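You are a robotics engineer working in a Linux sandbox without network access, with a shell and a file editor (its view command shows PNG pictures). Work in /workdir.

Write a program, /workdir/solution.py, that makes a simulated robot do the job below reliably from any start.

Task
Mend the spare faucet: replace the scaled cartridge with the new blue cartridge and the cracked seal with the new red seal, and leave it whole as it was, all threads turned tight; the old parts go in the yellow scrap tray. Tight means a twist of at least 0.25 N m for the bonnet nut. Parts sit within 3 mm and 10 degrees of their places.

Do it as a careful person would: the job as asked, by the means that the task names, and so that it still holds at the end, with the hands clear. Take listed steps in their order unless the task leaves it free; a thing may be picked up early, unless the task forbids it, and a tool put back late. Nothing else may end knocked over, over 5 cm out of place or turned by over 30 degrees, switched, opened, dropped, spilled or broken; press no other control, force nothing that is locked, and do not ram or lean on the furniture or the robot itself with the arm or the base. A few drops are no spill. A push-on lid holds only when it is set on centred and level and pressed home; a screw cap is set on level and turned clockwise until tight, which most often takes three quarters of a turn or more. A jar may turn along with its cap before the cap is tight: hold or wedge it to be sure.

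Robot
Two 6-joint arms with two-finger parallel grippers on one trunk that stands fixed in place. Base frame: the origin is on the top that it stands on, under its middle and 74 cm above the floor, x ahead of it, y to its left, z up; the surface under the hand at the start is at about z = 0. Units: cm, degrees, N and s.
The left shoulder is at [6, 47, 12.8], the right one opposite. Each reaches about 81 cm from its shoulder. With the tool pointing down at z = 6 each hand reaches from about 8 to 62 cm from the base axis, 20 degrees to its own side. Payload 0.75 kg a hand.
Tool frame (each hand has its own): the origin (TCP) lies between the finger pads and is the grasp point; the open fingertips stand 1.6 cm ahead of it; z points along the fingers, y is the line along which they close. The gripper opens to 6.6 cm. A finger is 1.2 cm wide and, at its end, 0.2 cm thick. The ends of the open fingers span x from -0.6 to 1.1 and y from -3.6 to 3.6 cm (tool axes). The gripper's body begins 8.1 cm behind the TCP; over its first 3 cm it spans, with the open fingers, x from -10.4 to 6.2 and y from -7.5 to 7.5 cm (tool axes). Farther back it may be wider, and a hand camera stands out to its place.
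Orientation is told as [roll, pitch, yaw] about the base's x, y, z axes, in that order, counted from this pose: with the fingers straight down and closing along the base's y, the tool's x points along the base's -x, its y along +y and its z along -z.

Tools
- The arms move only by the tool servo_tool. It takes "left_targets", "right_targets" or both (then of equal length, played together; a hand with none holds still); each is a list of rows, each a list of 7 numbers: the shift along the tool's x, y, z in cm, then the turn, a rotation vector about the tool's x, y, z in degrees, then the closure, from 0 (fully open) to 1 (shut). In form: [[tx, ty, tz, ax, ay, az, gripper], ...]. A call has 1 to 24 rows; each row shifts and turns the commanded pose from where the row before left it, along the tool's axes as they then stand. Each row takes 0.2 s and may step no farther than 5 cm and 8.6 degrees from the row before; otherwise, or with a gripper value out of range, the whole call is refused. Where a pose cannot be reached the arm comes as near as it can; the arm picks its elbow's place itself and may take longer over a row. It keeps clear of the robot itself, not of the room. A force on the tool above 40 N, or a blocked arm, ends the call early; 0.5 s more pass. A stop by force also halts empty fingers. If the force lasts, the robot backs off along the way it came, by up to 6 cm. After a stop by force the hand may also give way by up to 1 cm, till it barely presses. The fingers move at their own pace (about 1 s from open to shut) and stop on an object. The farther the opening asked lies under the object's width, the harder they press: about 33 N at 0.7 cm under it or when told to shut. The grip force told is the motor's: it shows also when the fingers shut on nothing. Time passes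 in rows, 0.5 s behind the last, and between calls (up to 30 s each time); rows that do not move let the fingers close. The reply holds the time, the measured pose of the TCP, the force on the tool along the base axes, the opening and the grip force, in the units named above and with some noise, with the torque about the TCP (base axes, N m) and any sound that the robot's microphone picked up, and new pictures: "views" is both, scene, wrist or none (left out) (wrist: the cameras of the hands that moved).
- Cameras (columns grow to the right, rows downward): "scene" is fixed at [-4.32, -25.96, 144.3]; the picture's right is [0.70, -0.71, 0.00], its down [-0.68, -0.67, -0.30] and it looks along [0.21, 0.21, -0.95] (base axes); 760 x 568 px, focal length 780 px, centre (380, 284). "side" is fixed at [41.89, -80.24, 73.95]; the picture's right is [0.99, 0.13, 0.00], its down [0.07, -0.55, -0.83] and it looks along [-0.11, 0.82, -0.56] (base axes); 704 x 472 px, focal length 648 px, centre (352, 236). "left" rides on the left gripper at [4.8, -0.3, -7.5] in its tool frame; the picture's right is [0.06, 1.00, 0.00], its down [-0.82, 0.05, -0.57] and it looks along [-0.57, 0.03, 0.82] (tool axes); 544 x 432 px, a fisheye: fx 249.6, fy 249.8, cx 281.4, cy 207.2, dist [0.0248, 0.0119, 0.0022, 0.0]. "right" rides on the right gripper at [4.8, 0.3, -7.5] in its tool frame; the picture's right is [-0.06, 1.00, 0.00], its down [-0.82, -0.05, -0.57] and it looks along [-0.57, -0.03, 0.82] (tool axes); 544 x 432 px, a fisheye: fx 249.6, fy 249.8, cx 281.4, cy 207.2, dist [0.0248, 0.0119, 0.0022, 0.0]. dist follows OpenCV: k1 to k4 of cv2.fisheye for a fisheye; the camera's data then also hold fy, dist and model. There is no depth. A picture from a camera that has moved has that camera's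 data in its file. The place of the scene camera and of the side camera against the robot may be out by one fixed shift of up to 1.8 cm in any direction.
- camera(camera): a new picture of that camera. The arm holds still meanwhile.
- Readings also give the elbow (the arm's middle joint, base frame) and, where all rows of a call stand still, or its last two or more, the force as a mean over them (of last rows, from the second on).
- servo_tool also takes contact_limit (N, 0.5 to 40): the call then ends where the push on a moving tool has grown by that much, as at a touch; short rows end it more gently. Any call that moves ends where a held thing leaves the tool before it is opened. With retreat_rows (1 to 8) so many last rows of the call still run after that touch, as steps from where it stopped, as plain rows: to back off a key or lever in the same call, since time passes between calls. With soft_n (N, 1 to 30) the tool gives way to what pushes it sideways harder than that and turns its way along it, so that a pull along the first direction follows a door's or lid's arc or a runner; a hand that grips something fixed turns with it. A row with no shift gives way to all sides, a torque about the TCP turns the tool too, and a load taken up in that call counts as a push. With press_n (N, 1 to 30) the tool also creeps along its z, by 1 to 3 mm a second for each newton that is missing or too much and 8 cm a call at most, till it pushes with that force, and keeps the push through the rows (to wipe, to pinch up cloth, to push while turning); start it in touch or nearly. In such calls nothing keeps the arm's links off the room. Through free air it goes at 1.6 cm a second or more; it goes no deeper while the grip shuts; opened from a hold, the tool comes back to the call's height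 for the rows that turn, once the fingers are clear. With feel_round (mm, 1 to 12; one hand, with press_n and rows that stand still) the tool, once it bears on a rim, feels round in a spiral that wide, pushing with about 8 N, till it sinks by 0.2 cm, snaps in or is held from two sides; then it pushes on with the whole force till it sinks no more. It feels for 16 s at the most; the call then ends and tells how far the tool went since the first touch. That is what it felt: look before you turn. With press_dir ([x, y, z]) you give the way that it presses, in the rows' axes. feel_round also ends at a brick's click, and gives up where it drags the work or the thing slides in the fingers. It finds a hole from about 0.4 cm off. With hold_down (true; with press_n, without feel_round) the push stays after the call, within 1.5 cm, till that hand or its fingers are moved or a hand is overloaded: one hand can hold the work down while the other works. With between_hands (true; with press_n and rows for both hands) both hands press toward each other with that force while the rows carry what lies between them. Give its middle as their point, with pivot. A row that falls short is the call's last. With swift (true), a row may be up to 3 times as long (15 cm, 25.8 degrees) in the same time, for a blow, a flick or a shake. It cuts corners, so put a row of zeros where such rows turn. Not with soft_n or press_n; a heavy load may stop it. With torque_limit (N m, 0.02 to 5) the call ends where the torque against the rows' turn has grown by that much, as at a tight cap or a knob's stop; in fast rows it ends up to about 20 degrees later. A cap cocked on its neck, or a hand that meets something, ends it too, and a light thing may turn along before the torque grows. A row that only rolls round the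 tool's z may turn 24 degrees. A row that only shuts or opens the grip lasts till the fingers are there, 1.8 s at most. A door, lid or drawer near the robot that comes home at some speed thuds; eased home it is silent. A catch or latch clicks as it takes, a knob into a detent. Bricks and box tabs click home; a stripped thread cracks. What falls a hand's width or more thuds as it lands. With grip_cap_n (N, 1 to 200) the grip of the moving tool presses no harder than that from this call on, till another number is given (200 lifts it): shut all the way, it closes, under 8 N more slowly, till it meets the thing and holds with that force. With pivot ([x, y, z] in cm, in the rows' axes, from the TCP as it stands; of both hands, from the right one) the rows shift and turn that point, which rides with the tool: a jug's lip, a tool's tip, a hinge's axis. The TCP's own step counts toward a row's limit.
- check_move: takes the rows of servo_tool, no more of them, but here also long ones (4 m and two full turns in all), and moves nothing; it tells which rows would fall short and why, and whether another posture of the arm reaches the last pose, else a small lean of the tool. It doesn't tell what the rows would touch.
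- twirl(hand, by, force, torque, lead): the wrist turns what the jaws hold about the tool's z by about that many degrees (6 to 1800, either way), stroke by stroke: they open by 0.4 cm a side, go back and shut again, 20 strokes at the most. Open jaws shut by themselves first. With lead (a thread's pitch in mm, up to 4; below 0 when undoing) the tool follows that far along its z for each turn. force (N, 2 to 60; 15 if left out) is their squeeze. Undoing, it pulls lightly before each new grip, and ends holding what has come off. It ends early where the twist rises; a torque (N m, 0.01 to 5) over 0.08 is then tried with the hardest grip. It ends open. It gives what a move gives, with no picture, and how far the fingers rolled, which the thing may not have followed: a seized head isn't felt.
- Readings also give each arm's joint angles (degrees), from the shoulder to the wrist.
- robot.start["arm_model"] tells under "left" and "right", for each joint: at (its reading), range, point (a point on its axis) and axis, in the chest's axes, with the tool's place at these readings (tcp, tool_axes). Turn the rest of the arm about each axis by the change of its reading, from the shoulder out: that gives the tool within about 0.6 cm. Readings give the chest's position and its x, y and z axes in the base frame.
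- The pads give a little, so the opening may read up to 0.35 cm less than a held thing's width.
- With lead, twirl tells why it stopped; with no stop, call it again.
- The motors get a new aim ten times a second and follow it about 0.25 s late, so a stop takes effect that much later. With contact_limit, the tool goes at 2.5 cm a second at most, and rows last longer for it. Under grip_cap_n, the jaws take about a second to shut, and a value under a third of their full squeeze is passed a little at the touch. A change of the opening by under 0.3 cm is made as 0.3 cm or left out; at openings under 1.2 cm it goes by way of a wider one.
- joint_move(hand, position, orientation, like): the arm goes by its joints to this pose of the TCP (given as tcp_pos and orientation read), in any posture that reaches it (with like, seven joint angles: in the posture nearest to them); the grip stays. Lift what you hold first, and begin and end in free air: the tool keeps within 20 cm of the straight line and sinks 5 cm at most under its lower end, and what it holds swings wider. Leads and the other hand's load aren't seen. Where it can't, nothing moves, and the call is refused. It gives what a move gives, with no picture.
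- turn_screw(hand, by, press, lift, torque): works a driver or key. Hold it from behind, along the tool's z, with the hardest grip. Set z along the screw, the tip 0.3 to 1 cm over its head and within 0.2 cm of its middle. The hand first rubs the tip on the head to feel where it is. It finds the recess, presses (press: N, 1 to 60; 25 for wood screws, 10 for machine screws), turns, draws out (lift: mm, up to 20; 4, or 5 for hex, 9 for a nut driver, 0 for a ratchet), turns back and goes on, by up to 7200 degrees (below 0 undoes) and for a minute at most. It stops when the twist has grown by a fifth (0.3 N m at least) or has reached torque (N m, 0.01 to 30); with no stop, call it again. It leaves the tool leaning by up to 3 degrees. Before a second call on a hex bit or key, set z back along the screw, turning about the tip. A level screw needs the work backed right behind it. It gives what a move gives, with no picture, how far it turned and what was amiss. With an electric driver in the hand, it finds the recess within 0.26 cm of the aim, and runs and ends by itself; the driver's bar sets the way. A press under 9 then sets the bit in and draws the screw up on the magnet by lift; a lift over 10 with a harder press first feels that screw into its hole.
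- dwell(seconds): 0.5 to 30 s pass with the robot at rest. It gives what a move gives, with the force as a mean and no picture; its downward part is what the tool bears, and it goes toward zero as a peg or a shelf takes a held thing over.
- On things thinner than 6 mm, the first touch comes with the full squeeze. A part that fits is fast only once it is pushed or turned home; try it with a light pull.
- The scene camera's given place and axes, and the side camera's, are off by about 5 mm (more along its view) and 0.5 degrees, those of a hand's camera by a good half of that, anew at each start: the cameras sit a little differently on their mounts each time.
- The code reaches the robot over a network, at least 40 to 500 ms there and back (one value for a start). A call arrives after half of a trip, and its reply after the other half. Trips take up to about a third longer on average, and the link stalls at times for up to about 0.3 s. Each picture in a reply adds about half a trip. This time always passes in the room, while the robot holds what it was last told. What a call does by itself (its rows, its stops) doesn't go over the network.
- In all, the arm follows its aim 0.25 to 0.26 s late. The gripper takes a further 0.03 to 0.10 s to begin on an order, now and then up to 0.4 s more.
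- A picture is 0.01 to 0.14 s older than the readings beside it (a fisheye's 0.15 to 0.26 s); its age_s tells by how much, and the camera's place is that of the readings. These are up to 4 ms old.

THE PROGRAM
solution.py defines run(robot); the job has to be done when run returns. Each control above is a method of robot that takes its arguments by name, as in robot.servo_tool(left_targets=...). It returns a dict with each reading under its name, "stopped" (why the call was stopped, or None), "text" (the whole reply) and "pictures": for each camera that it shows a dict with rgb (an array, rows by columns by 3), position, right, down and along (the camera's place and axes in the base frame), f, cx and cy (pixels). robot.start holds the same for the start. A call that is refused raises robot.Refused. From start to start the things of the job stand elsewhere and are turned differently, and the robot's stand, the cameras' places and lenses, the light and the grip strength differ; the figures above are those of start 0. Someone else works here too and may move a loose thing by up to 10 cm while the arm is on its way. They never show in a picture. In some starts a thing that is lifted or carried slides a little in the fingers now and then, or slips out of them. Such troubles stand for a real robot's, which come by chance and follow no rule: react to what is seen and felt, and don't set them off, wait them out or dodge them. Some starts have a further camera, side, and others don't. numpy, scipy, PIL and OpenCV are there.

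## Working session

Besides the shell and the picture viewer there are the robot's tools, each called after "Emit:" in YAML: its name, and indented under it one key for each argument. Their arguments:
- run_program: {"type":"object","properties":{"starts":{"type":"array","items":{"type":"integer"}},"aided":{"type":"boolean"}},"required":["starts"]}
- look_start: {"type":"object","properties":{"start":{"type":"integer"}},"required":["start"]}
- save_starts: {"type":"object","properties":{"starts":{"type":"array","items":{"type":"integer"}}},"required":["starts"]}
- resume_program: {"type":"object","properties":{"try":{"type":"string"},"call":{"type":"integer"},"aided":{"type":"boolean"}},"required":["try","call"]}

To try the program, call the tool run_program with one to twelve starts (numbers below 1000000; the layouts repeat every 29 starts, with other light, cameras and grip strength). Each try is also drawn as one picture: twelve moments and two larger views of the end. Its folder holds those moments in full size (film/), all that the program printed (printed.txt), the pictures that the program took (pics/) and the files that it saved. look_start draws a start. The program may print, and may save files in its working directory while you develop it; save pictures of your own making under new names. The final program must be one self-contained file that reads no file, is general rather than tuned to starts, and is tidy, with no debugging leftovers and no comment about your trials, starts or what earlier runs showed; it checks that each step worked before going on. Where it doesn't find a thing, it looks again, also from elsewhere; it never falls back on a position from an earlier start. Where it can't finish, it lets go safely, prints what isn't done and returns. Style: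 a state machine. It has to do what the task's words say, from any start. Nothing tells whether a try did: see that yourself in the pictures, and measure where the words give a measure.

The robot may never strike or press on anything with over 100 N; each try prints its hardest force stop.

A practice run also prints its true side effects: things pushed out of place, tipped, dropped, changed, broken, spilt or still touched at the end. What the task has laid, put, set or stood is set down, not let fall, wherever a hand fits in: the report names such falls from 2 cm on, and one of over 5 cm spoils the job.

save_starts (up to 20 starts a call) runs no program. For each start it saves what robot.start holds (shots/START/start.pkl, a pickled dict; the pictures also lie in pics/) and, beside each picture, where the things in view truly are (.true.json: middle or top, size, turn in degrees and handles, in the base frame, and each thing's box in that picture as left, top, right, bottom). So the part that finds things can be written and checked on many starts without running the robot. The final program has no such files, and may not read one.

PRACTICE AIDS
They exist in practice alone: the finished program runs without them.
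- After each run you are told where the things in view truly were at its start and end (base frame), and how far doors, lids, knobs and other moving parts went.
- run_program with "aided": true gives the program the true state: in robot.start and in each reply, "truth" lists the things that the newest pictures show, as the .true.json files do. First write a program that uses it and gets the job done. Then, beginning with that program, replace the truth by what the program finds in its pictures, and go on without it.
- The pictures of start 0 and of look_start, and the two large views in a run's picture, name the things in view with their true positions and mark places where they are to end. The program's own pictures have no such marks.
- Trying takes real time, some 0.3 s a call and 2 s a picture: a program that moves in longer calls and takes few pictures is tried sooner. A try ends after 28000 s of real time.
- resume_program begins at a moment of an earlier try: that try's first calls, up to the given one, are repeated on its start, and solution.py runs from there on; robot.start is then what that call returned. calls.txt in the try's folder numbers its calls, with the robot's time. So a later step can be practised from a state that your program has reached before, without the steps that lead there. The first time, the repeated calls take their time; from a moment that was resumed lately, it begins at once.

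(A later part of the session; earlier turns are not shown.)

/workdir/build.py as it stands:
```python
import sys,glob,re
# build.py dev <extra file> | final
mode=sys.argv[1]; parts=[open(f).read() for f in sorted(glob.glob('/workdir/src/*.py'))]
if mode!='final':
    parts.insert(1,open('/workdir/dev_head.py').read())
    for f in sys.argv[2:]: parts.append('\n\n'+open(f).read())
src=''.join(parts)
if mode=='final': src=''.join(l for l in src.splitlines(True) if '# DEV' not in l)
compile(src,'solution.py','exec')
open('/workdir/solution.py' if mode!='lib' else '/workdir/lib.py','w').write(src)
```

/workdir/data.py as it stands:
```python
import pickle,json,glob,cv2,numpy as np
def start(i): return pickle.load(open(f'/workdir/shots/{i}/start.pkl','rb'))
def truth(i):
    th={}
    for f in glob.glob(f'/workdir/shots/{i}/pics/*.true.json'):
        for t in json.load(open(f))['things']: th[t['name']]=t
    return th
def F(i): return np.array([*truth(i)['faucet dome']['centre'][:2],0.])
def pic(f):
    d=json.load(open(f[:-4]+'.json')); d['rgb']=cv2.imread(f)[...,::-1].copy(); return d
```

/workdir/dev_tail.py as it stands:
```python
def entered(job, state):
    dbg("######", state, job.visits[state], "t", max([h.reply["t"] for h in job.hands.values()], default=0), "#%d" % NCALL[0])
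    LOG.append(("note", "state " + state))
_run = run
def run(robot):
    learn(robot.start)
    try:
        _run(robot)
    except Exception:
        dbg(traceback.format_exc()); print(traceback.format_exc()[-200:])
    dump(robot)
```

```bash
cd /workdir && cat src/e_bench.py
```

```text
# ---------------------------------------------------------------- what is known about the things

PEGS = vec([-4, 24, 1.7], [-4, -24, 1.7])
TRAY_INSIDE = (-4.5, 4.5, -6.0, 6.0, 0.4)
PAD = vec(0.3, 0, 0.8)
TIP = FINGER[1] * [1, 0, 1]


def blueness(red, green, blue):
    return (blue - np.maximum(red, 0.5 * (red + green))) / (blue + 30)


def redness(red, green, blue):
    return (red - green - np.abs(green - blue)) / (red + 30)


def inside(box, X, margin=0.0):
    return (np.minimum(X[..., 0] - box[0], box[1] - X[..., 0]) > margin) & (np.minimum(X[..., 1] - box[2], box[3] - X[..., 1]) > margin)


def on_peg(p):
    return level_length(PEGS - p).min() < 1.2


class Part:
    """A thing of the job. `where` is "faucet", "hand", "loose" or None while it is not found, and `pose` counts
    from the faucet, the tool or the work frame accordingly. The point `pad` of the tool takes it `hold` above its
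    foot, where it is `width` wide. It must be centred over the faucet from the height `entry` down, has gone in
    when its foot is under `sunk`, and is home at `seat`. While it is held, `up` is that direction of its own which
    is to point up when it is set down, and `detour` tells that it has to be, to be taken anew by a grasp in `wanted`.
    `fell` tells that it left the hand without being set down, and `beyond` names a hand that did not get at it."""

    def __init__(self, name, solid, width=0.0, hold=0.0, seat=0.0, sunk=0.0, entry=0.0, symmetry=0, new=False):
        self.name, self.solid, self.width, self.hold = name, solid, width, hold
        self.seat, self.sunk, self.entry, self.symmetry, self.new = seat, sunk, entry, symmetry, new
        self.pad, self.squeeze = (vec(0.45, 0, 1.3), 10) if solid is SEAL else (PAD, 200)
        self.tint = {SEAL: redness, CARTRIDGE: blueness}.get(solid)
        self.points = solid.edges[np.unique(np.round(solid.edges[:, :3] / 0.8), axis=0, return_index=True)[1], :3]
        self.height = solid.edges[:, 2].max()
        self.middle = UP * min(self.height / 2, 2.0)
        self.opening = min(2 * level_length(solid.edges[:, :3][solid.edges[:, 2] < 1]).max() + 1.4, FULL_OPEN)
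        self.where, self.pose = (None, None) if new or not seat else ("faucet", upright(z=seat))
        self.up, self.detour, self.wanted, self.fell, self.beyond, self.misfits = UP, False, [], False, None, 0

    def bulk(self, carrier=upright()):
        return Solid(bulk=self.solid.bulk).moved(carrier @ self.pose)

    def stance(self, up=UP):
        """How it rests over the origin with about this direction of its own pointing up. The lever tips onto its handle."""
        if abs(up[2]) < 0.7:
            R = rot_y(-90) @ rot_z(-bearing(up))
        else:
            R = rot_y(180 if up[2] < 0 else -11 * (self.solid is LEVER))
        return Pose(vec(*-(R @ self.middle)[:2], -(self.solid.edges[:, :3] @ R[2]).min()), R)

    def stances(self):
        """Upright, on its side and upside down, as far as it can rest so."""
        count = {NUT: 3, DOME: 3, CARTRIDGE: 2, SEAL: 2}.get(self.solid, 1)
        return [self.stance(up) for up in (UP, vec(1, 0, 0), -UP)[:count]]

    def grasp(self, heading, lean):
        """A tool pose in the part's own frame."""
        R = attitude(heading, lean)
        return Pose(UP * self.hold - R @ self.pad, R)

    def grip(self):
        """How far above its foot the jaws take it and how wide it is there: a lying cartridge by its body."""
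        return (2.3, 3.05) if self.solid is CARTRIDGE and self.where == "loose" and self.pose.tilt > 45 else (self.hold, self.width)

    def level_grasps(self, leans):
        """The grasps with level jaws and these leans that suit the loose part as it rests now."""
        if 45 < self.pose.tilt < 135:
            headings = bearing(self.pose.R[:, 2]) + vec(0, 180)
        else:
            headings = self.pose.yaw + np.arange(0, 360, min(self.symmetry, 180) or 15)
        point = self.pose.place(UP * self.grip()[0])
        turns = [attitude(heading, lean) for lean in leans for heading in headings]
        return [self.pose.inverse() @ Pose(point - R @ self.pad, R) for R in turns]

    def righting_grasps(self):
        """The grasps from which a quarter turn about the jaws' line brings a fallen part nearer to upright."""
        return [grasp for grasp in self.level_grasps((52, -38)) if grasp.R[2, 2] < 0 or self.pose.tilt > 135]


class Bench:
    """Keeps the places of the faucet and the parts, and finds them in views."""

    def __init__(self):
        self.faucet, self.nudge, self.lost, self.snags = upright(), np.zeros(3), False, []
        self.lever = Part("lever", LEVER, 2.8, 1.3, 14.6, 15.3, 15.95, symmetry=360)
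        self.dome = Part("dome", DOME, 5.2, 2.5, 9.9, 10.6, 13.0)
        self.nut = Part("bonnet nut", NUT, 4.4, 1.45, 10.3, 11.15, 11.4)
        self.old_seal = Part("cracked seal", SEAL, 2.9, 0.2, 12.27)
        self.old_cartridge = Part("scaled cartridge", CARTRIDGE, 0.9, 6.6, 8.45, symmetry=90)
        self.cartridge = Part("new cartridge", CARTRIDGE, 0.9, 6.6, 8.45, 8.85, 11.3, symmetry=90, new=True)
        self.seal = Part("new seal", SEAL, 2.9, 0.2, 12.27, 12.6, 13.4, new=True)
        self.tray = Part("tray", TRAY, symmetry=180)
        self.parts = [self.lever, self.dome, self.nut, self.old_seal, self.old_cartridge, self.cartridge, self.seal, self.tray]

    def at(self, where, but=None):
        return [part for part in self.parts if part.where == where and part is not but]

    def axis(self):
        """The faucet's pose as the last close view showed it."""
        return self.faucet.plus(self.nudge)

    def pose_of(self, part):
        return self.axis() @ part.pose if part.where == "faucet" else part.pose

    def column(self):
        return sum((part.solid.moved(part.pose) for part in self.at("faucet")), BODY)

    def top(self):
        return self.column().edges[:, 2].max()

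    def loose_bulk(self, but=None):
        return sum((part.bulk() for part in self.at("loose", but) if part is not self.tray), Solid())

    def faucet_bulk(self, but=None):
        body = Solid(bulk=BODY.bulk + [lambda X: (np.abs(X - [-1.5, 0, 2.2]) < [8.4, 7.4, 1.4]).all(-1)])
        return sum((part.bulk(self.axis()) for part in self.at("faucet", but)), body.moved(self.axis()))

    def obstacles(self, but=None):
        """Points on everything that stands up from the board."""
        pegs = [peg + 0.6 * UP for peg in PEGS if not (but and but.where == "loose" and level_length(peg - but.pose.p) < 1.2)]
        points = [self.faucet.place(np.vstack([BODY.edges[::29, :3], SLAB_RIM[0][::2]])), *pegs, *self.snags]
        return np.vstack(points + [self.pose_of(part).place(part.points) for part in self.at("faucet", but) + self.at("loose", but)])

    def in_tray(self, p, margin=0.0):
        return self.tray.pose is not None and inside(TRAY_INSIDE, self.tray.pose.local(p), margin)

    def scrapped(self, part):
        return part.where == "loose" and self.in_tray(part.pose.place(part.middle), 0.8)

    def ground(self, p, part=None):
        """The height of what a part would stand on here."""
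        if part is not self.tray and inside(SLAB, self.faucet.local(p)):
            return SLAB[4]
        if part is not self.tray and self.in_tray(p):
            return self.tray.pose.p[2] + TRAY_INSIDE[4]
        if part and part.solid is SEAL and on_peg(p):
            return PEGS[0, 2]
        return BOARD[4] * inside(BOARD, p)

    def side_spots(self, sign):
        """Places on one side of the faucet: on the board, and on the table in front of it."""
        spots = grid(np.arange(-9, 13.1, 1.5), sign * np.arange(10, 27.1, 1.4), [BOARD[4]])
        spots = [p for p in spots if not self.in_tray(p, -1) and not inside(SLAB, self.faucet.local(p))]
        return spots + list(grid([-16, -19], sign * np.arange(10, 29, 3), [0]))

    def tray_spots(self):
        return list(self.tray.pose.place(grid(np.arange(-2, 2.1, 1.0), np.arange(-3.5, 3.6, 1.0), [TRAY_INSIDE[4]])))

    # ---- sighting things that are about where they were

    def sight_faucet(self, view, cover=Solid()):
        """Tells whether the faucet shows where the landmarks put it."""
        pose, share = fit_solid(view, self.column(), self.faucet, doubt_of([0.15, 0.15, 0.12], [0.1, 0.1, 0.4]), cover)
        shift, slab_seen = pose.p - self.faucet.p, view.marks[1:].sum() > 20
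        dbg("  faucet %.2f" % share, self.faucet.p[:2], "%.1f" % self.faucet.yaw, "shift", shift, truth_faucet())  # DEV
        if share > 0.33:
            self.nudge = shift * (0.5 if slab_seen else 1.0)
        self.lost = share < 0.2 and not slab_seen
        return not self.lost

    def sight_loose(self, view, part, slack=0.5):
        cover = self.loose_bulk(part) + self.faucet_bulk()
        turn = vec(0.3, 0.3, 4.0) if part.pose.tilt < 5 else vec(1.5, 1.5, 4.0)
        pose, share = fit_solid(view, part.solid, part.pose, doubt_of([slack, slack, 0.2], turn), cover)
        dbg("  loose", part.name, "%.2f" % share, pose.p, "%.0f/%.0f" % (pose.yaw, pose.tilt), "moved", pose.p - part.pose.p, truth_part(part))  # DEV
        if share > 0.33:
            part.pose = pose
        return share > 0.33

    def sight_held(self, view, arm):
        """Renews a held part's pose, which may have slid or turned between the pads; tells whether it shows."""
        part, view = arm.held, view.posed(arm.mount)
        cover = Solid(bulk=self.faucet_bulk().bulk).moved(arm.pose().inverse())

        def tried(turn, slack):
            pivot = Pose(part.pad, rot_y(turn)) @ upright(*-part.pad)
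            doubt = doubt_of([0.12, 0.05, 0.12], [0.8, 2.0, 1.0], (pivot @ part.pose).p - part.pad)
            return fit_solid(view, part.solid, pivot @ part.pose, doubt * slack, cover)

        pose, share = tried(0, 1)
        for enough, turns in ((0.5, [0]), (0.35, range(-120, 121, 15))):
            if share < enough:
                fits = {turn: tried(turn, [4, 1, 4, 1, 5, 2]) for turn in turns}
                slid = fits[max(fits, key=lambda turn: fits[turn][1] - 0.001 * abs(turn))]
                pose, share = slid if slid[1] > max(share + 0.08, 0.8 * enough) else (pose, share)
        dbg("  held", part.name, "%.2f" % share, (arm.pose() @ pose).p, "tilt %.1f" % (arm.pose() @ pose).tilt, "slid", pose.p - part.pose.p, truth_part(part))  # DEV
        if share > 0.28:
            part.pose = pose
        return share > 0.28

    def sight_lug(self, view, pose):
        """Seen from the side, how clearly the lug of a cartridge in this pose shows."""
        cover = self.faucet_bulk() + Solid(bulk=CARTRIDGE.bulk).moved(pose)
        score = scan_solid(view, LUG, pose, doubt_of([0.02] * 3, [0.1, 0.1, 1.5]), cover, 200)[1]
        dbg("  lug %.2f yaw %.0f" % (score, pose.yaw), truth_part(self.cartridge))  # DEV
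        return score

    def sight_seal(self, view, seal):
        """Tells whether a seal lies round the cartridge's collar: the new one is red, the old one greyer than the collar."""
        axis = self.axis().p

        def ring(radius, z, span=90):
            turns = bearing(view.pose.p - axis) + np.arange(-span, span + 1, 6)
            return view.project(np.array([axis + rot_z(turn) @ vec(radius, 0, z) for turn in turns]))

        if seal.new:
            rings = np.vstack([ring(1.27, z, 180) for z in (12.6, 13.1, 13.6)])
            dbg("  seal red", np.percentile(redness(*sample(view.soft, rings).T), [50, 75, 85, 95]), truth_part(seal))  # DEV
            return np.percentile(redness(*sample(view.soft, rings).T), 85) > 0.15
        return np.percentile(sample(view.warmth, ring(1.27, 12.6)), 25) < np.median(sample(view.warmth, ring(0.76, 13.38))) - 0.02

    def gauge(self, view, part, low, high, cover=Solid(), slack=1.0):
        """The height of a part's foot on the faucet's axis, and how well it shows there."""
        axis, cover = self.axis(), cover + self.faucet_bulk(part)
        doubt = doubt_of([0.06 * slack, 0.06 * slack, 0.2], [slack, slack, 1.5 * slack])
        fits = [fit_solid(view, part.solid, axis @ upright(z=z), doubt, cover) for z in np.arange(low, high + 0.3, 0.6)]
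        pose, share = max(fits, key=lambda fit: fit[1])
        dbg("  gauge", part.name, "%.2f" % share, axis.local(pose.p), "tilt %.1f" % pose.tilt, truth_part(part))  # DEV
        return axis.local(pose.p)[2], share

    # ---- searching

    def tinted_spots(self, views, part):
        """Where small patches of the part's colour show in the views, the clearest first."""
        xs, ys, window = np.arange(-32, 22, 0.4), np.arange(-72, 34, 0.4), np.ones((13, 13), np.uint8)
        cells, total = grid(xs, ys, [2.3]).reshape(len(xs), len(ys), 3), 0
        for view in views:
            tint = np.maximum(part.tint(*cv2.split(view.soft)) - 0.03, 0) * view.clear
            strength = sample(tint, view.project(cells))
            total = total + cv2.GaussianBlur(strength, (0, 0), 3.0) - 3 * cv2.GaussianBlur(strength, (0, 0), 12.0)
        peaks = (total == cv2.dilate(total, window)) & (total > 0.008) & inside((-32, BOARD[1] + 1, -48, 14), cells)
        dbg("  spots", part.name, np.sort(total[peaks])[::-1][:4], cells[peaks][np.argsort(-total[peaks])[:1]], truth_part(part))  # DEV
        return list(cells[peaks][np.argsort(-total[peaks])[:3]])

    def grounded(self, view, part, pose):
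        """The pose, slid along the line of sight till the part rests on what is under it."""
        middle = pose.place(part.middle)
        rise = self.ground(middle, part) - pose.place(part.solid.edges[:, :3])[:, 2].min()
        return pose.plus((view.pose.p - middle) * rise / (view.pose.p - middle)[2])

    def right_colour(self, view, part, pose):
        """Tells a new part from its old twin, and the grey seal from the edges of wood and tray."""
        if part.tint is None:
            return True
        colours = sample(view.soft, view.project(pose.place(part.points * [0.84, 0.84, 1]))).T
        if part is self.old_seal and np.percentile(np.ptp(colours, axis=0) / (colours.max(0) + 30), 20) > 0.42:
            return False
        level = np.percentile(part.tint(*colours), 75)
        return level > 0.03 if part.new else level < 0.15

    def search(self, view, part, centre, radius):
        """Tries the part all round a place, in each stance; returns the best pose and the share of its edges seen there,
        less a margin for the grey seal, which any shadow or edge may mimic."""
        cover, fits = self.loose_bulk(part) + self.faucet_bulk(), [(upright(*centre), 0.0)]
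        spots = np.vstack([centre + grid(*[np.arange(-12, 12.1, 2.0)] * 2, [0]), PEGS])
        spots = [vec(p[0], p[1], self.ground(p, part)) for p in spots if level_length(p - centre) <= radius]

        def free(pose):
            return not any(test(pose.place(part.points)).any() for test in cover.bulk)

        for stance in part.stances():
            lying = 45 < stance.tilt < 135
            if lying and max(share for _, share in fits) > 0.55:
                continue
            poses = [upright(*p, yaw) @ stance for p in spots for yaw in range(0, 360 if lying else part.symmetry or 1, 15)]
            doubt = doubt_of([0.9, 0.9, 0.2], [0.3, 0.3, 6.0])
            scans = [scan_solid(view, part.solid, pose, doubt, cover, 400) for pose in poses if free(pose)]
            best = [pose for pose, _ in sorted(scans, key=lambda scan: -scan[1]) if free(pose) and self.right_colour(view, part, pose)][:6]
            doubt = doubt_of([0.3, 0.3, 0.2], [0.3, 0.3, 5.0])
            for pose in best:
                pose, share = fit_solid(view, part.solid, self.grounded(view, part, pose), doubt, cover)
                fits.append((pose, share - 0.08 * (1 + lying) * (part is self.old_seal)))
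            dbg("  SEARCH", part.name, radius, round(stance.tilt), *["%.2f %s %.0f" % (s, p.p, p.yaw) for p, s in sorted(fits[-len(best):], key=lambda f: -f[1])[:2]], truth_part(part))  # DEV
        return max(fits, key=lambda fit: fit[1])

    def search_faucet(self, view):
        faucet, quality = find_slab(view, self.faucet)
        dbg("  SLAB search", faucet.p, faucet.yaw, quality)  # DEV
        if quality > 0.35 and view.marks[1:].sum() < 20:
            self.faucet = faucet
        self.nudge, self.lost = np.zeros(3), False

    def search_tray(self, view):
        """Looks for the tray by its colour and where it last was; tells whether it shows."""
        tray, (pose, quality) = self.tray, find_tray(view)
        guesses = [pose, pose @ upright(yaw=90)] * int(quality > 0.3) + ([tray.pose] if tray.pose else [])
        doubt, cover = doubt_of([0.8, 0.8, 0.1], [0.3, 0.3, 5.0]), self.loose_bulk() + self.faucet_bulk()
        fits = [fit_solid(view, TRAY, guess.at_height(self.ground(guess.p, tray)), doubt, cover) for guess in guesses]
        dbg("  TRAY %.2f" % quality, *["%.2f %s %.0f" % (s, p.p, p.yaw) for p, s in fits], truth_part(tray))  # DEV
        pose, share = max(fits, key=lambda fit: fit[1], default=(None, 0.0))
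        if share > 0.42:
            tray.where, tray.pose = "loose", pose
        return share > 0.42
```

```bash
cd /workdir && cat src/d_arm.py
```

```text
# ---------------------------------------------------------------- one arm

SHOULDER, ELBOW, WRIST = 1, 2, 4
JOINT_SETS = ([0, 0, 0, 1, 1, 1], [0, 1, 0, 1, 1, 1], [1, 0, 1, 1, 1, 1], [1, 1, 1, 1, 1, 1])
FINGERTIPS = grid([-0.2, 0.9], [-4.0, 4.0], [1.6])
HAND_CORNERS = vec([0.5, -6.0, -0.9], [0.5, 6.0, -0.9], [6.4, 0, -7.0], [-10.4, 0, -8.1])
HAND_BODY = grid([-10.4, 6.2], [-7.5, 7.5], [-8.1, -20])


def falls_short(text):
    return any(float(cm) > 1.0 or float(turn) > 3 for cm, turn in re.findall(r"short by ([\d.]+) cm and ([\d.]+) deg", text))


class Arm:
    """Moves one hand in the work frame. It keeps an estimate of how the true pose differs from
    the one read (an offset for each joint and one for the shoulder), renewed by the pictures."""
    FRICTION = np.radians([0.15, 0.78, 0.42, 0.2, 0.28, 0.28])  # how far a joint trails its aim
    STIFFNESS, SLACK_TORQUE = 14600, vec(80, 20)  # of shoulder and elbow, in N cm
    PLAY = np.radians([0.2, 0.3, 0.3, 0.7, 0.7, 1.2])
    FIRST_DOUBT = np.diag(np.r_[np.radians([1.0, 0.7, 0.7, 2.5, 2.5, 2.5]), 2.0, 2.0, 0.5] ** 2)
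    INWARD = 75  # how far the shoulder may swing toward the trunk

    def __init__(self, robot, side, frame, bench):
        self.robot, self.side, self.frame, self.bench = robot, side, frame, bench
        self.kin = Kinematics(robot.start, side)
        self.sign = 1 if side == "left" else -1
        self.easy = self.kin.limits + np.radians([4, -4])
        self.easy[0, 1], self.easy[2, 0], self.easy[4, 0] = np.radians([self.INWARD + 1, 15, 5])
        self.error, self.doubt, self.strain = np.zeros(9), self.FIRST_DOUBT, np.zeros(6)
        self.closure, self.held, self.held_width, self.heard = 0.0, None, 0.0, ""
        self.mounts = []
        self._read(robot.start)
        self.seen_at = self.q

    def _read(self, reply):
        self.reply = reply
        rough = np.radians(reply[self.side + "_joint angles"])[Kinematics.JOINTS]
        self.q = self.kin.inverse(read_pose(reply, self.side), rough)[0]
        self.width = reply[self.side + "_width"]

    def pose(self, q=None):
        return self.frame.inverse() @ self.kin.forward((self.q if q is None else q) + self.error[:6])[0].plus(self.error[6:])

    def jacobian(self):
        J = self.kin.forward(self.q + self.error[:6])[1]
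        return np.vstack([self.frame.R.T @ J[:3], self.frame.R.T @ J[3:]])

    def solve(self, pose, near):
        q, miss = self.kin.inverse((self.frame @ pose).plus(-self.error[6:]), near + self.error[:6])
        return q - self.error[:6], miss

    def shoulder(self):
        return self.frame.local(self.kin.points[1] + self.error[6:])

    def outward(self, p):
        """The heading from the shoulder to a point."""
        return bearing(p - self.shoulder())

    def rolled(self):
        """The wrist's roll, counted anticlockwise from above."""
        return self.sign * np.degrees(self.q[5])

    def twist(self, pose):
        """About how far the wrist is rolled in a pose."""
        return wrap(pose.yaw - self.outward(pose.back(20).p))

    def posture(self, pose):
        """Joint angles for a pose, with the elbow up and the wrist bent down, and by how much they miss it."""
        q = self.kin.home.copy()
        q[0] = self.kin.axes[0, 2] * np.radians(self.outward(pose.back(20).p) + self.frame.yaw)
        q[5] = self.sign * np.radians(self.twist(pose))
        return self.solve(pose, q)

    def reaches(self, pose, spare=4):
        """Tells whether the arm takes the pose with so many degrees to spare in each joint."""
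        q, miss = self.posture(pose)
        return miss < 0.05 and np.degrees(np.minimum(q - self.easy[:, 0], self.easy[:, 1] - q).min()) > spare

    def eased(self, pose):
        """The pose, leaned outward if the arm needs that to reach it."""
        across = rot_z(self.outward(pose.p)) @ vec(0, -1, 0)
        leaned = (Pose(pose.p, rot(np.radians(lean) * across) @ pose.R) for lean in (0, 7, 14, 22, 30))
        return next(filter(self.reaches, leaned), pose)

    def may_pass(self, poses):
        """Tells whether the joints can follow through these poses and the robot lets them."""
        try:
            self.path(poses, 4.0)
        except Trouble:
            return False
        last, q, rows = self.kin.forward(self.q)[0], self.q, []
        for pose in poses:
            q = self.solve(pose, q)[0]
            step = last.inverse() @ self.kin.forward(q)[0]
            rows.append([float(v) for v in (*step.p, *np.degrees(rot_vector(step.R)), self.closure)])
            last = last @ step
        text = self.robot.check_move(**{self.side + "_targets": rows})["text"]
        NCALL[0] += 1; dbg("  check", poses[-1].p, text[:300])  # DEV
        return not falls_short(text)

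    # ---- moving

    def send(self, rows, **options):
        """One call of the servo; tells whether it ran to its end."""
        rows = [[float(v) for v in row] for row in rows]
        self._read(self.robot.servo_tool(**{self.side + "_targets": rows}, **options))
        self.strain[[SHOULDER, ELBOW]] = self.felt_strain()
        logged(self, rows, options)  # DEV
        self.heard += " ".join(line for line in self.reply["text"].splitlines() if line.startswith("heard"))
        part, stopped = self.held, self.reply["stopped"] or ""
        if part and (self.width < 0.6 * self.held_width or "left the tool" in stopped):
            part.pose, part.where, self.held = self.pose() @ part.pose, None, None
            raise Trouble("the %s slipped from the hand" % part.name)
        return not stopped and not falls_short(self.reply["text"])

    def felt_strain(self):
        """How far the aims of shoulder and elbow lie past these joints, by the force reading."""
        tool, J = self.kin.forward(self.q)
        levers = J[:3] + np.cross(J[3:].T, tool.back(20).p - tool.p).T
        return (self.SLACK_TORQUE - self.reply[self.side + "_wrist_force"] @ levers[:, [SHOULDER, ELBOW]]) / self.STIFFNESS

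    def still(self, count):
        return [[0] * 6 + [self.closure]] * count

    def path(self, poses, step):
        """Joint angles along straight lines through the poses, one set for each row."""
        last, q, joints = self.pose(), self.q, []
        for pose in poses:
            change = pose.change_from(last)
            count = int(np.ceil(max(np.linalg.norm(change[:3]) / step, np.degrees(np.linalg.norm(change[3:])) / 7.5, 1)))
            for t in np.arange(1, count + 1) / count:
                q, miss = self.solve(last.changed(t * change), q)
                joints.append(q)
            beyond = np.abs(q - self.kin.limits.mean(1)) > np.ptp(self.kin.limits, axis=1) / 2
            if miss > 1.0 or beyond.any() or q[0] > max(np.radians(self.INWARD), self.q[0] + 0.01):
                raise Trouble("the %s hand does not reach %s" % (self.side, np.round(pose.p, 1)))
            last = pose
        return joints

    def follow(self, joints, look=False, touching=False, insist=False, **options):
        """Runs through joint angles, aiming past each by what the joint's friction holds back; with `insist`, a joint
        that stuck gets more. A joint that is to stay is relieved of its strain. The strain that is left is reckoned
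        from the aim, from the way each joint went and from the force."""
        start, last, lead, rows = self.q, self.q, np.zeros(6), []
        aim = self.kin.forward(self.q + self.strain)[0]
        for q in joints:
            moving, way = np.abs(q - last) > np.radians(0.04), np.sign(q - last)
            push = self.FRICTION + 0.5 * insist * np.clip(way * self.strain - self.FRICTION, 0, self.FRICTION)
            lead, last = np.where(moving, way * push, lead), np.where(moving, q, last)
            before, aim = aim, self.kin.forward(last + lead)[0]
            step = before.inverse() @ aim
            turn = rot_vector(step.R)
            parts = int(max(np.linalg.norm(step.p) / 4.95, np.degrees(np.linalg.norm(turn)) / 8.55)) + 1
            rows += [[*step.p @ rot(turn * k / parts) / parts, *np.degrees(turn / parts), self.closure] for k in range(parts)]
        rows += self.still(2 * look)
        self.strain = np.zeros(6)
        for k in range(0, len(rows), 24):
            if not self.send(rows[k:k + 24], **options, **({"views": "wrist"} if look and k + 24 >= len(rows) else {})):
                return False
        aimed, went = last + lead - self.q, self.q - start
        far = np.abs(np.subtract(joints, start)).max(0) > np.radians(2.5)
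        shown = np.where(far, lead, np.where(np.abs(went) > np.radians(0.1), np.sign(went) * self.FRICTION, aimed))
        shown = aimed.copy() if touching else np.clip(shown, -1.5 * self.FRICTION, 1.5 * self.FRICTION)
        shown[[SHOULDER, ELBOW]] = self.felt_strain()
        self.strain = np.where(far.any() and not touching, shown, (aimed + shown) / 2)
        return True

    def unload(self):
        """Stops the hand from bearing on what it touches."""
        if np.any(np.abs(self.strain) > 1.3 * self.FRICTION):
            self.follow([self.q])

    def move(self, *poses, step=4.0, look=False):
        """Goes through the poses; with `look` it returns a view from the last one."""
        for _ in range(2):
            if self.follow(self.path(poses, step), look):
                return self.look(self.reply["pictures"][self.side]) if look else None
            if "left the tool" not in (self.reply["stopped"] or ""):
                break
        raise Trouble("the %s hand was held up on its way" % self.side)

    def route(self, goal):
        """Poses that lead up over all that stands in the way, across with the joints turning evenly, and down."""
        now, things = self.pose(), self.bench.obstacles()
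        load = np.vstack([FINGERTIPS, HAND_CORNERS] + ([self.held.pose.place(self.held.points)] if self.held else []))
        way = np.vstack([np.linspace(now.p, goal.p, 8)] + [self.pose(q).p for q in np.linspace(self.q, self.posture(goal)[0], 12)])
        top = things[level_length(things[:, None] - way).min(1) < 13, 2].max(initial=6) + 0.8

        def lifted(pose):
            height = top - (load @ pose.R[2]).min()
            return self.eased(pose.at_height(height)) if height > pose.p[2] + 0.2 else pose

        first, last = lifted(now), lifted(goal)
        start, end = self.solve(first, self.q)[0], self.posture(last)[0]
        count = int((np.degrees(np.abs(end - start)) / [20, 30, 30, 40, 40, 60]).max()) + 1
        across = [lifted(self.pose(q)) for q in np.linspace(start, end, count + 1)[1:-1]]
        return [first] * (first is not now) + across + [last] * (last is not goal) + [goal]

    def travel(self, goal, look=False):
        return self.move(*self.route(goal), look=look)

    def rest(self):
        """Withdraws to the arm's own side."""
        now = self.frame @ self.pose()
        if now.p[1] * self.sign < 38 or now.p[2] < 22:
            self.travel(self.frame.inverse() @ Pose(vec(24, 42 * self.sign, 26), attitude(0)))

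    def settle(self, pose, tolerance=0.07, depth=0.15, tries=4):
        """Corrects the pose by small steps, with as few of the large joints as will do, since these stick most."""
        scale = vec(tolerance, tolerance, depth, *np.radians([1.0, 1.0, 1.2]))
        for k in range(tries):
            miss, J = pose.change_from(self.pose()) / scale, self.jacobian() / scale[:, None]
            dbg("  settle", miss[:3] * scale[:3], np.degrees(miss[3:] * scale[3:]))  # DEV
            if np.abs(miss).max() <= 1:
                break
            for joints in JOINT_SETS:
                step = np.linalg.lstsq(J * joints, miss, rcond=None)[0]
                if np.abs(J @ step - miss).max() < 0.7:
                    break
            if not self.follow([self.q + step], insist=k > 0):
                raise Trouble("the %s hand was held up" % self.side)
        dbg("  settled", pose.p - self.pose().p)  # DEV

    def arc(self, joint, distance, way=UP):
        """The steps by which one joint alone goes a distance along `way`. At the faucet's height the shoulder takes
        the hand straight up or down; the wrist, which is the finest, takes a leaning hand inward as it sinks."""
        step = np.eye(6)[joint] * distance / (way @ self.jacobian()[:3, joint])
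        return np.outer(np.linspace(0, 1, 2 + int(abs(distance) / 0.35))[1:], step)

    def swing(self, joint, distance, **options):
        self.follow(self.q + self.arc(joint, distance), **options)

    def lower(self, z):
        """Sinks to a height by short swings of the shoulder."""
        for k in range(7):
            above = self.pose().p[2] - z
            dbg("  lower", self.pose().p, "%.2f" % above)  # DEV
            if above < 0.1:
                break
            self.swing(SHOULDER, -min(above - 0.03, 0.3), insist=k > 0)

    def sink(self, pose, stride=0.9):
        """Goes down to the pose in short stages, or till something holds the hand up; returns how far it stays above."""
        for _ in range(14):
            before = self.pose().p[2]
            stage = max(pose.p[2], before - stride)
            if before - stage < 0.08:
                break
            self.follow(self.path([pose.at_height(stage)], 0.35), touching=True, contact_limit=22)
            dbg("  sink", pose.at_height(stage).p - self.pose().p)  # DEV
            if before - self.pose().p[2] < 0.4 * (before - stage):
                break
        self.unload()
        return self.pose().p[2] - pose.p[2]

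    def press(self, force, **options):
        self.send(self.still(7), press_n=force, press_dir=[float(v) for v in -UP @ self.pose().R], **options)

    def grip(self, width, **options):
        self.closure = float(np.clip(1 - width / FULL_OPEN, 0, 1))
        self.send(self.still(1), **options)
        return self.width

    def roll(self, angle, rows=1, look=False, **options):
        """Rolls the wrist to an angle; tells whether it got there."""
        turn = self.rolled() - angle
        rows = max(rows, int(abs(turn) / 23.9) + 1)
        shown = {"views": "wrist"} if look else {}
        return self.send([[0, 0, 0, 0, 0, turn / rows, self.closure]] * rows + self.still(2 * look), **options, **shown)

    # ---- seeing

    def look(self, picture=None):
        """A view posed in the work frame, whose landmarks have renewed the arm's error and the faucet's place."""
        if picture is None:
            reply = self.robot.camera(camera=self.side)
            logged_picture(self, reply)  # DEV
            picture = reply["pictures"][self.side]
        view = View(picture)
        given = read_pose(self.reply, self.side).inverse() @ view.pose
        if self.held is None and len(self.mounts) < 7 and self.width > 3:
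            position, quality = fit_mount(view.posed(given), self.width)
            self.mounts += [position] * int(quality > 0.3 or not self.mounts)
            self.mount = Pose(np.median(self.mounts, 0), given.R)
            dbg("  mount", self.side, position, round(quality, 2), self.width)  # DEV
        view.mask_hand(self.mount, self.width)
        travel = np.abs(self.q - self.seen_at)
        drift = np.r_[0.6 * np.minimum(travel, self.PLAY) + np.radians(0.03), [0.01 + 0.05 * travel[:3].max()] * 3]
        self.doubt, self.seen_at = self.doubt + np.diag(drift ** 2), self.q
        view.pose = self.pose() @ self.mount
        view.marks = self._use_landmarks(view) if view.pose.p[2] > 14 else np.zeros(3)
        view.pose = self.pose() @ self.mount
        logged_look(self, view, picture)  # DEV
        return view

    def _use_landmarks(self, view):
        """Where too few landmarks fit, the error is sought afresh. Returns how many of each kind were used."""
        J, hand = self.jacobian(), self.pose()
        A = np.block([[J[:3] + np.cross(J[3:].T, view.pose.p - hand.p).T, self.frame.R.T], [J[3:], np.zeros((3, 3))]])
        cover = self.bench.loose_bulk() + (self.held.bulk(hand) if self.held else Solid())
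        fit = fit_landmarks(view, A @ self.doubt @ A.T, self.bench.faucet, cover)
        if fit.marks.sum() < 0.6 * fit.expected:
            afresh = fit_landmarks(view, A @ (self.doubt + 2 * self.FIRST_DOUBT) @ A.T, self.bench.faucet, cover)
            dbg("  AFRESH", fit.marks, fit.expected, afresh.marks, afresh.expected)  # DEV
            if afresh.marks[0] > 50 and afresh.marks.sum() > max(90, 0.75 * afresh.expected):
                fit, self.doubt = afresh, self.doubt + 2 * self.FIRST_DOUBT
        spread, change, marks = A @ self.doubt @ A.T, fit.camera.change_from(view.pose), fit.marks
        surprise = change @ np.linalg.solve(spread + np.diag(np.r_[[0.1] * 3, np.radians([0.3] * 3)] ** 2), change)
        dbg("  marks", self.side, marks, "change", change[:3], np.degrees(change[3:]), "of", fit.expected, "surprise %.1f" % surprise)  # DEV
        if marks.sum() < 30:
            return np.zeros(3)
        if surprise > 25:
            self.doubt = self.doubt + np.diag(np.r_[self.PLAY, 0.1, 0.1, 0.1] ** 2)
            return np.zeros(3)
        self.error = self.error + self.doubt @ A.T @ np.linalg.solve(spread, change)
        self.doubt = np.linalg.inv(np.linalg.inv(self.doubt) + A.T @ fit.told @ A)
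        if marks[1:].sum() > 20:
            self.bench.faucet = fit.faucet
        return marks
```

```bash
cd /workdir && python3 build.py dev dev_tail.py && python3 build.py lib && time (OMP_NUM_THREADS=1 timeout 550 python3 fake.py 0 2 4 13 2>&1 | tail -30)
```

```text
@@ 0 t 464 calls 263 pics 95 cpu 5 | -5,12h-76 -8,25h-28 10,10h-94 9,20h-24 6,24h-20 -2,-26h-251 | OK | 
@@ 2 t 440 calls 250 pics 87 cpu 4 | 12,-24h23 -8,-18h48 -0,-25h0 8,20h-11 6,24h-39 | OK | 
@@ 4 t 487 calls 276 pics 99 cpu 5 | -5,12h-81 -8,25h-38 -0,21h-6 9,20h-30 6,24h-27 6,-25h-232 -9,-25h53 | OK | 
@@ 13 t 467 calls 264 pics 94 cpu 5 | 7,-17h34 -4,-14h49 12,-25h22 8,20h-11 6,24h-39 -9,-26h-262 | OK | 
real	0m10.448s
user	0m20.119s
sys	0m0.138s
```

Emit:
run_program:
  starts: [207,211,205,216,215,219]
  aided: false

```text
start 207: the program ran to its end; ended at 693 s after 369 calls; force stops 0; side effects: none; picture: runs/016_start207/film.png
truly, at the start (base frame, cm): new blue cartridge middle [17.6, -18.1, 1.4], turned 84.0 degrees; new red seal middle [30.5, -19.0, 1.9], turned 90.0 degrees; faucet dome middle [34.5, 5.0, 12.0], turned -90.0 degrees; spare faucet lever middle [31.3, 5.0, 15.8], turned -90.0 degrees; yellow scrap tray inside top [42.5, 25.5, 1.3], turned 90.0 degrees; spare faucet body middle [33.0, 5.0, 6.1], turned -90.0 degrees; yellow scrap tray middle [42.5, 25.5, 2.2], turned -90.0 degrees; faucet parts board middle [36.5, 5.0, 1.2], turned -90.0 degrees; faucet leaflet middle [61.3, 5.6, 13.3], turned -90.0 degrees; dental floss pack middle [40.5, 47.0, 1.2], turned -98.0 degrees
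truly, at the end (base frame, cm): new blue cartridge middle [34.7, 4.9, 12.2], turned -89.0 degrees; new red seal middle [34.5, 4.9, 12.5], turned 89.0 degrees; faucet dome middle [34.6, 5.0, 12.0], turned -90.0 degrees; spare faucet lever middle [31.4, 4.9, 15.8], turned -89.0 degrees; scaled cartridge middle [40.7, 28.9, 5.1], turned -27.0 degrees; cracked seal middle [43.9, 25.0, 1.5], turned -60.0 degrees; yellow scrap tray inside top [42.6, 25.4, 1.3], turned 90.0 degrees; blue t-shirt middle [33.3, -55.6, 3.2], its own corners (two of the hem, then the upper outer ends) [[25.4, -56.0, 0.1], [32.6, -55.2, 0.1], [38.2, -65.4, 0.1], [27.8, -47.9, 0.1]], the middle of its top edge [41.7, -57.9, 0.5], 21% lying open; dental floss pack middle [40.5, 47.0, 1.2], turned -98.0 degrees; yellow scrap tray middle [42.6, 25.4, 2.2], turned -90.0 degrees; spare faucet body middle [33.1, 5.0, 6.1], turned -90.0 degrees
fit the new cartridge: the new cartridge slipped from the hand
The faucet is mended.

start 211: the program ran to its end; ended at 684 s after 399 calls; force stops 0; side effects: none; picture: runs/016_start211/film.png
truly, at the start (base frame, cm): new blue cartridge middle [11.7, -18.7, 1.6], turned -90.0 degrees; new red seal middle [25.5, -24.0, 1.9], turned 90.0 degrees; faucet dome middle [29.5, 0.0, 12.0], turned -90.0 degrees; spare faucet lever middle [26.3, 0.0, 15.8], turned -90.0 degrees; yellow scrap tray inside top [37.5, 20.5, 1.3], turned 90.0 degrees; spare faucet body middle [28.0, 0.0, 6.1], turned -90.0 degrees; faucet parts board middle [31.5, 0.0, 1.2], turned -90.0 degrees; yellow scrap tray middle [37.5, 20.5, 2.2], turned -90.0 degrees; faucet leaflet middle [58.0, 0.8, 13.3], turned -93.0 degrees; dental floss pack middle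 [35.5, 42.0, 1.2], turned -98.0 degrees
truly, at the end (base frame, cm): new blue cartridge middle [29.7, -0.2, 12.2], turned -90.0 degrees; new red seal middle [29.6, -0.1, 12.5], turned 91.0 degrees; faucet dome middle [29.6, -0.1, 12.0], turned -86.0 degrees; spare faucet lever middle [26.4, -0.1, 15.8], turned -90.0 degrees; scaled cartridge middle [40.2, 23.7, 5.1], turned -35.0 degrees; cracked seal middle [37.0, 19.5, 1.5], turned -42.0 degrees; yellow scrap tray inside top [37.6, 20.4, 1.3], turned 90.0 degrees; dental floss pack middle [35.5, 42.0, 1.2], turned -98.0 degrees; blue t-shirt middle [28.3, -60.6, 3.2], its own corners (two of the hem, then the upper outer ends) [[20.4, -61.0, 0.1], [27.6, -60.2, 0.1], [33.3, -70.4, 0.1], [22.8, -52.9, 0.1]], the middle of its top edge [36.7, -62.8, 0.5], 21% lying open; yellow scrap tray middle [37.6, 20.4, 2.2], turned -90.0 degrees
The faucet is mended.

start 205: the program ran to its end; ended at 535 s after 362 calls; force stops 0; side effects: none; picture: runs/016_start205/film.png
truly, at the start (base frame, cm): new blue cartridge middle [36.7, -20.5, 4.7], turned -109.0 degrees; new red seal middle [30.5, -29.0, 1.9], turned 90.0 degrees; faucet dome middle [34.5, -5.0, 12.0], turned -90.0 degrees; spare faucet lever middle [31.4, -5.0, 15.8], turned -90.0 degrees; yellow scrap tray inside top [42.5, 15.5, 1.3], turned 90.0 degrees; dental floss pack middle [40.5, 37.0, 1.2], turned -98.0 degrees; spare faucet body middle [33.0, -5.0, 6.1], turned -90.0 degrees; faucet parts board middle [36.5, -5.0, 1.2], turned -90.0 degrees; faucet leaflet middle [61.8, -5.2, 13.3], turned -91.0 degrees; yellow scrap tray middle [42.5, 15.5, 2.2], turned -90.0 degrees
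truly, at the end (base frame, cm): new blue cartridge middle [34.7, -4.9, 12.2], turned -88.0 degrees; new red seal middle [34.5, -4.9, 12.5], turned 178.0 degrees; faucet dome middle [34.5, -4.9, 12.0], turned -89.0 degrees; spare faucet lever middle [31.4, -5.1, 15.8], turned -87.0 degrees; scaled cartridge middle [41.1, 19.1, 5.1], turned -38.0 degrees; cracked seal middle [42.1, 14.6, 1.5], turned -42.0 degrees; yellow scrap tray inside top [42.5, 15.5, 1.3], turned 90.0 degrees; dental floss pack middle [40.5, 37.0, 1.2], turned -98.0 degrees; blue t-shirt middle [33.3, -65.6, 3.2], its own corners (two of the hem, then the upper outer ends) [[25.4, -66.0, 0.1], [32.6, -65.2, 0.1], [38.3, -75.4, 0.1], [27.8, -57.9, 0.1]], the middle of its top edge [41.7, -67.8, 0.5], 21% lying open; yellow scrap tray middle [42.5, 15.5, 2.2], turned -90.0 degrees; spare faucet body middle [33.0, -4.9, 6.1], turned -90.0 degrees
scrap the cracked seal: the cracked seal does not come off alone
The faucet is mended.

start 216: the program ran to its end; ended at 583 s after 357 calls; force stops 0; side effects: none; picture: runs/016_start216/film.png
truly, at the start (base frame, cm): new blue cartridge middle [14.7, -23.7, 3.8], turned 158.0 degrees; new red seal middle [30.5, -29.0, 1.9], turned 90.0 degrees; faucet dome middle [34.5, -5.0, 12.0], turned -90.0 degrees; spare faucet lever middle [31.4, -5.0, 15.8], turned -90.0 degrees; yellow scrap tray inside top [42.5, 15.5, 1.3], turned 90.0 degrees; spare faucet body middle [33.0, -5.0, 6.1], turned -90.0 degrees; dental floss pack middle [40.5, 37.0, 1.2], turned -98.0 degrees; faucet parts board middle [36.5, -5.0, 1.2], turned -90.0 degrees; faucet leaflet middle [62.8, -1.5, 13.3], turned -93.0 degrees; yellow scrap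 tray middle [42.5, 15.5, 2.2], turned -90.0 degrees
truly, at the end (base frame, cm): new blue cartridge middle [34.7, -4.9, 12.2], turned -88.0 degrees; new red seal middle [34.5, -4.8, 12.5], turned 119.0 degrees; faucet dome middle [34.5, -4.9, 12.0], turned -100.0 degrees; spare faucet lever middle [31.4, -5.0, 15.8], turned -88.0 degrees; scaled cartridge middle [41.1, 18.9, 5.1], turned -38.0 degrees; cracked seal middle [42.9, 14.8, 1.5], turned -39.0 degrees; yellow scrap tray inside top [42.5, 15.5, 1.3], turned 90.0 degrees; dental floss pack middle [40.5, 37.0, 1.2], turned -98.0 degrees; blue t-shirt middle [33.3, -65.6, 3.2], its own corners (two of the hem, then the upper outer ends) [[25.4, -66.0, 0.1], [32.6, -65.2, 0.1], [38.3, -75.4, 0.1], [27.8, -57.9, 0.1]], the middle of its top edge [41.7, -67.8, 0.5], 21% lying open; yellow scrap tray middle [42.5, 15.5, 2.2], turned -90.0 degrees
put the dome on: the dome is not where it was
The faucet is mended.

start 215: the program ran to its end; ended at 592 s after 360 calls; force stops 0; side effects: none; picture: runs/016_start215/film.png
truly, at the start (base frame, cm): new blue cartridge middle [19.5, -23.6, 3.8], turned 25.0 degrees; new red seal middle [25.5, -14.0, 1.9], turned 90.0 degrees; faucet dome middle [29.5, 10.0, 12.0], turned -90.0 degrees; spare faucet lever middle [26.3, 10.0, 15.8], turned -90.0 degrees; yellow scrap tray inside top [37.5, 30.5, 1.3], turned 90.0 degrees; blue t-shirt middle [28.3, -50.6, 3.2], its own corners (two of the hem, then the upper outer ends) [[20.4, -51.0, 0.1], [27.6, -50.2, 0.1], [33.2, -60.4, 0.1], [22.8, -42.9, 0.1]], the middle of its top edge [36.7, -52.9, 0.5], 21% lying open; spare faucet body middle [28.0, 10.0, 6.1], turned -90.0 degrees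; yellow scrap tray middle [37.5, 30.5, 2.2], turned -90.0 degrees; faucet parts board middle [31.5, 10.0, 1.2], turned -90.0 degrees; faucet leaflet middle [59.2, 11.0, 13.3], turned -88.0 degrees; dental floss pack middle [35.5, 52.0, 1.2], turned -98.0 degrees
truly, at the end (base frame, cm): new blue cartridge middle [29.8, 10.0, 12.2], turned -88.0 degrees; new red seal middle [29.7, 10.0, 12.5], turned 86.0 degrees; faucet dome middle [29.7, 9.9, 12.0], turned -83.0 degrees; spare faucet lever middle [26.5, 9.8, 15.8], turned -88.0 degrees; scaled cartridge middle [36.1, 26.9, 5.1], turned -34.0 degrees; cracked seal middle [38.6, 31.1, 1.5], turned -38.0 degrees; yellow scrap tray inside top [37.6, 30.4, 1.3], turned 90.0 degrees; blue t-shirt middle [28.3, -50.6, 3.2], its own corners (two of the hem, then the upper outer ends) [[20.4, -51.0, 0.1], [27.6, -50.2, 0.1], [33.2, -60.4, 0.1], [22.8, -42.9, 0.1]], the middle of its top edge [36.7, -52.9, 0.5], 21% lying open; dental floss pack middle [35.5, 52.0, 1.2], turned -98.0 degrees; yellow scrap tray middle [37.6, 30.4, 2.2], turned -90.0 degrees; spare faucet body middle [28.2, 9.9, 6.1], turned -90.0 degrees; faucet parts board middle [31.6, 9.9, 1.2], turned -90.0 degrees
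scrap the cracked seal: the cracked seal does not come off alone
The faucet is mended.

start 219: the program ran to its end; ended at 510 s after 330 calls; force stops 0; side effects: none; picture: runs/016_start219/film.png
truly, at the start (base frame, cm): new blue cartridge middle [15.9, -17.3, 3.8], turned -18.0 degrees; new red seal middle [25.5, -24.0, 1.9], turned 90.0 degrees; faucet dome middle [29.5, 0.0, 12.0], turned -90.0 degrees; spare faucet lever middle [26.3, 0.0, 15.8], turned -90.0 degrees; scaled cartridge middle [29.7, 0.0, 12.2], turned -90.0 degrees; yellow scrap tray inside top [37.5, 20.5, 1.3], turned 90.0 degrees; spare faucet body middle [28.0, 0.0, 6.1], turned -90.0 degrees; yellow scrap tray middle [37.5, 20.5, 2.2], turned -90.0 degrees; faucet parts board middle [31.5, 0.0, 1.2], turned -90.0 degrees; faucet leaflet middle [58.6, -2.2, 13.3], turned -91.0 degrees; dental floss pack middle [35.5, 42.0, 1.2], turned -98.0 degrees
truly, at the end (base frame, cm): new blue cartridge middle [29.7, -0.1, 12.2], turned -88.0 degrees; new red seal middle [29.5, -0.1, 12.5], turned 92.0 degrees; faucet dome middle [29.5, 0.0, 12.0], turned -87.0 degrees; spare faucet lever middle [26.4, -0.1, 15.8], turned -89.0 degrees; scaled cartridge middle [35.9, 23.8, 5.1], turned -37.0 degrees; cracked seal middle [38.6, 19.9, 1.5], turned -39.0 degrees; yellow scrap tray inside top [37.5, 20.5, 1.3], turned 90.0 degrees; dental floss pack middle [35.5, 42.0, 1.2], turned -98.0 degrees; blue t-shirt middle [28.3, -60.6, 3.2], its own corners (two of the hem, then the upper outer ends) [[20.4, -61.0, 0.1], [27.6, -60.2, 0.1], [33.3, -70.4, 0.1], [22.8, -52.9, 0.1]], the middle of its top edge [36.7, -62.8, 0.5], 21% lying open; yellow scrap tray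 middle [37.5, 20.5, 2.2], turned -90.0 degrees
The faucet is mended.
```

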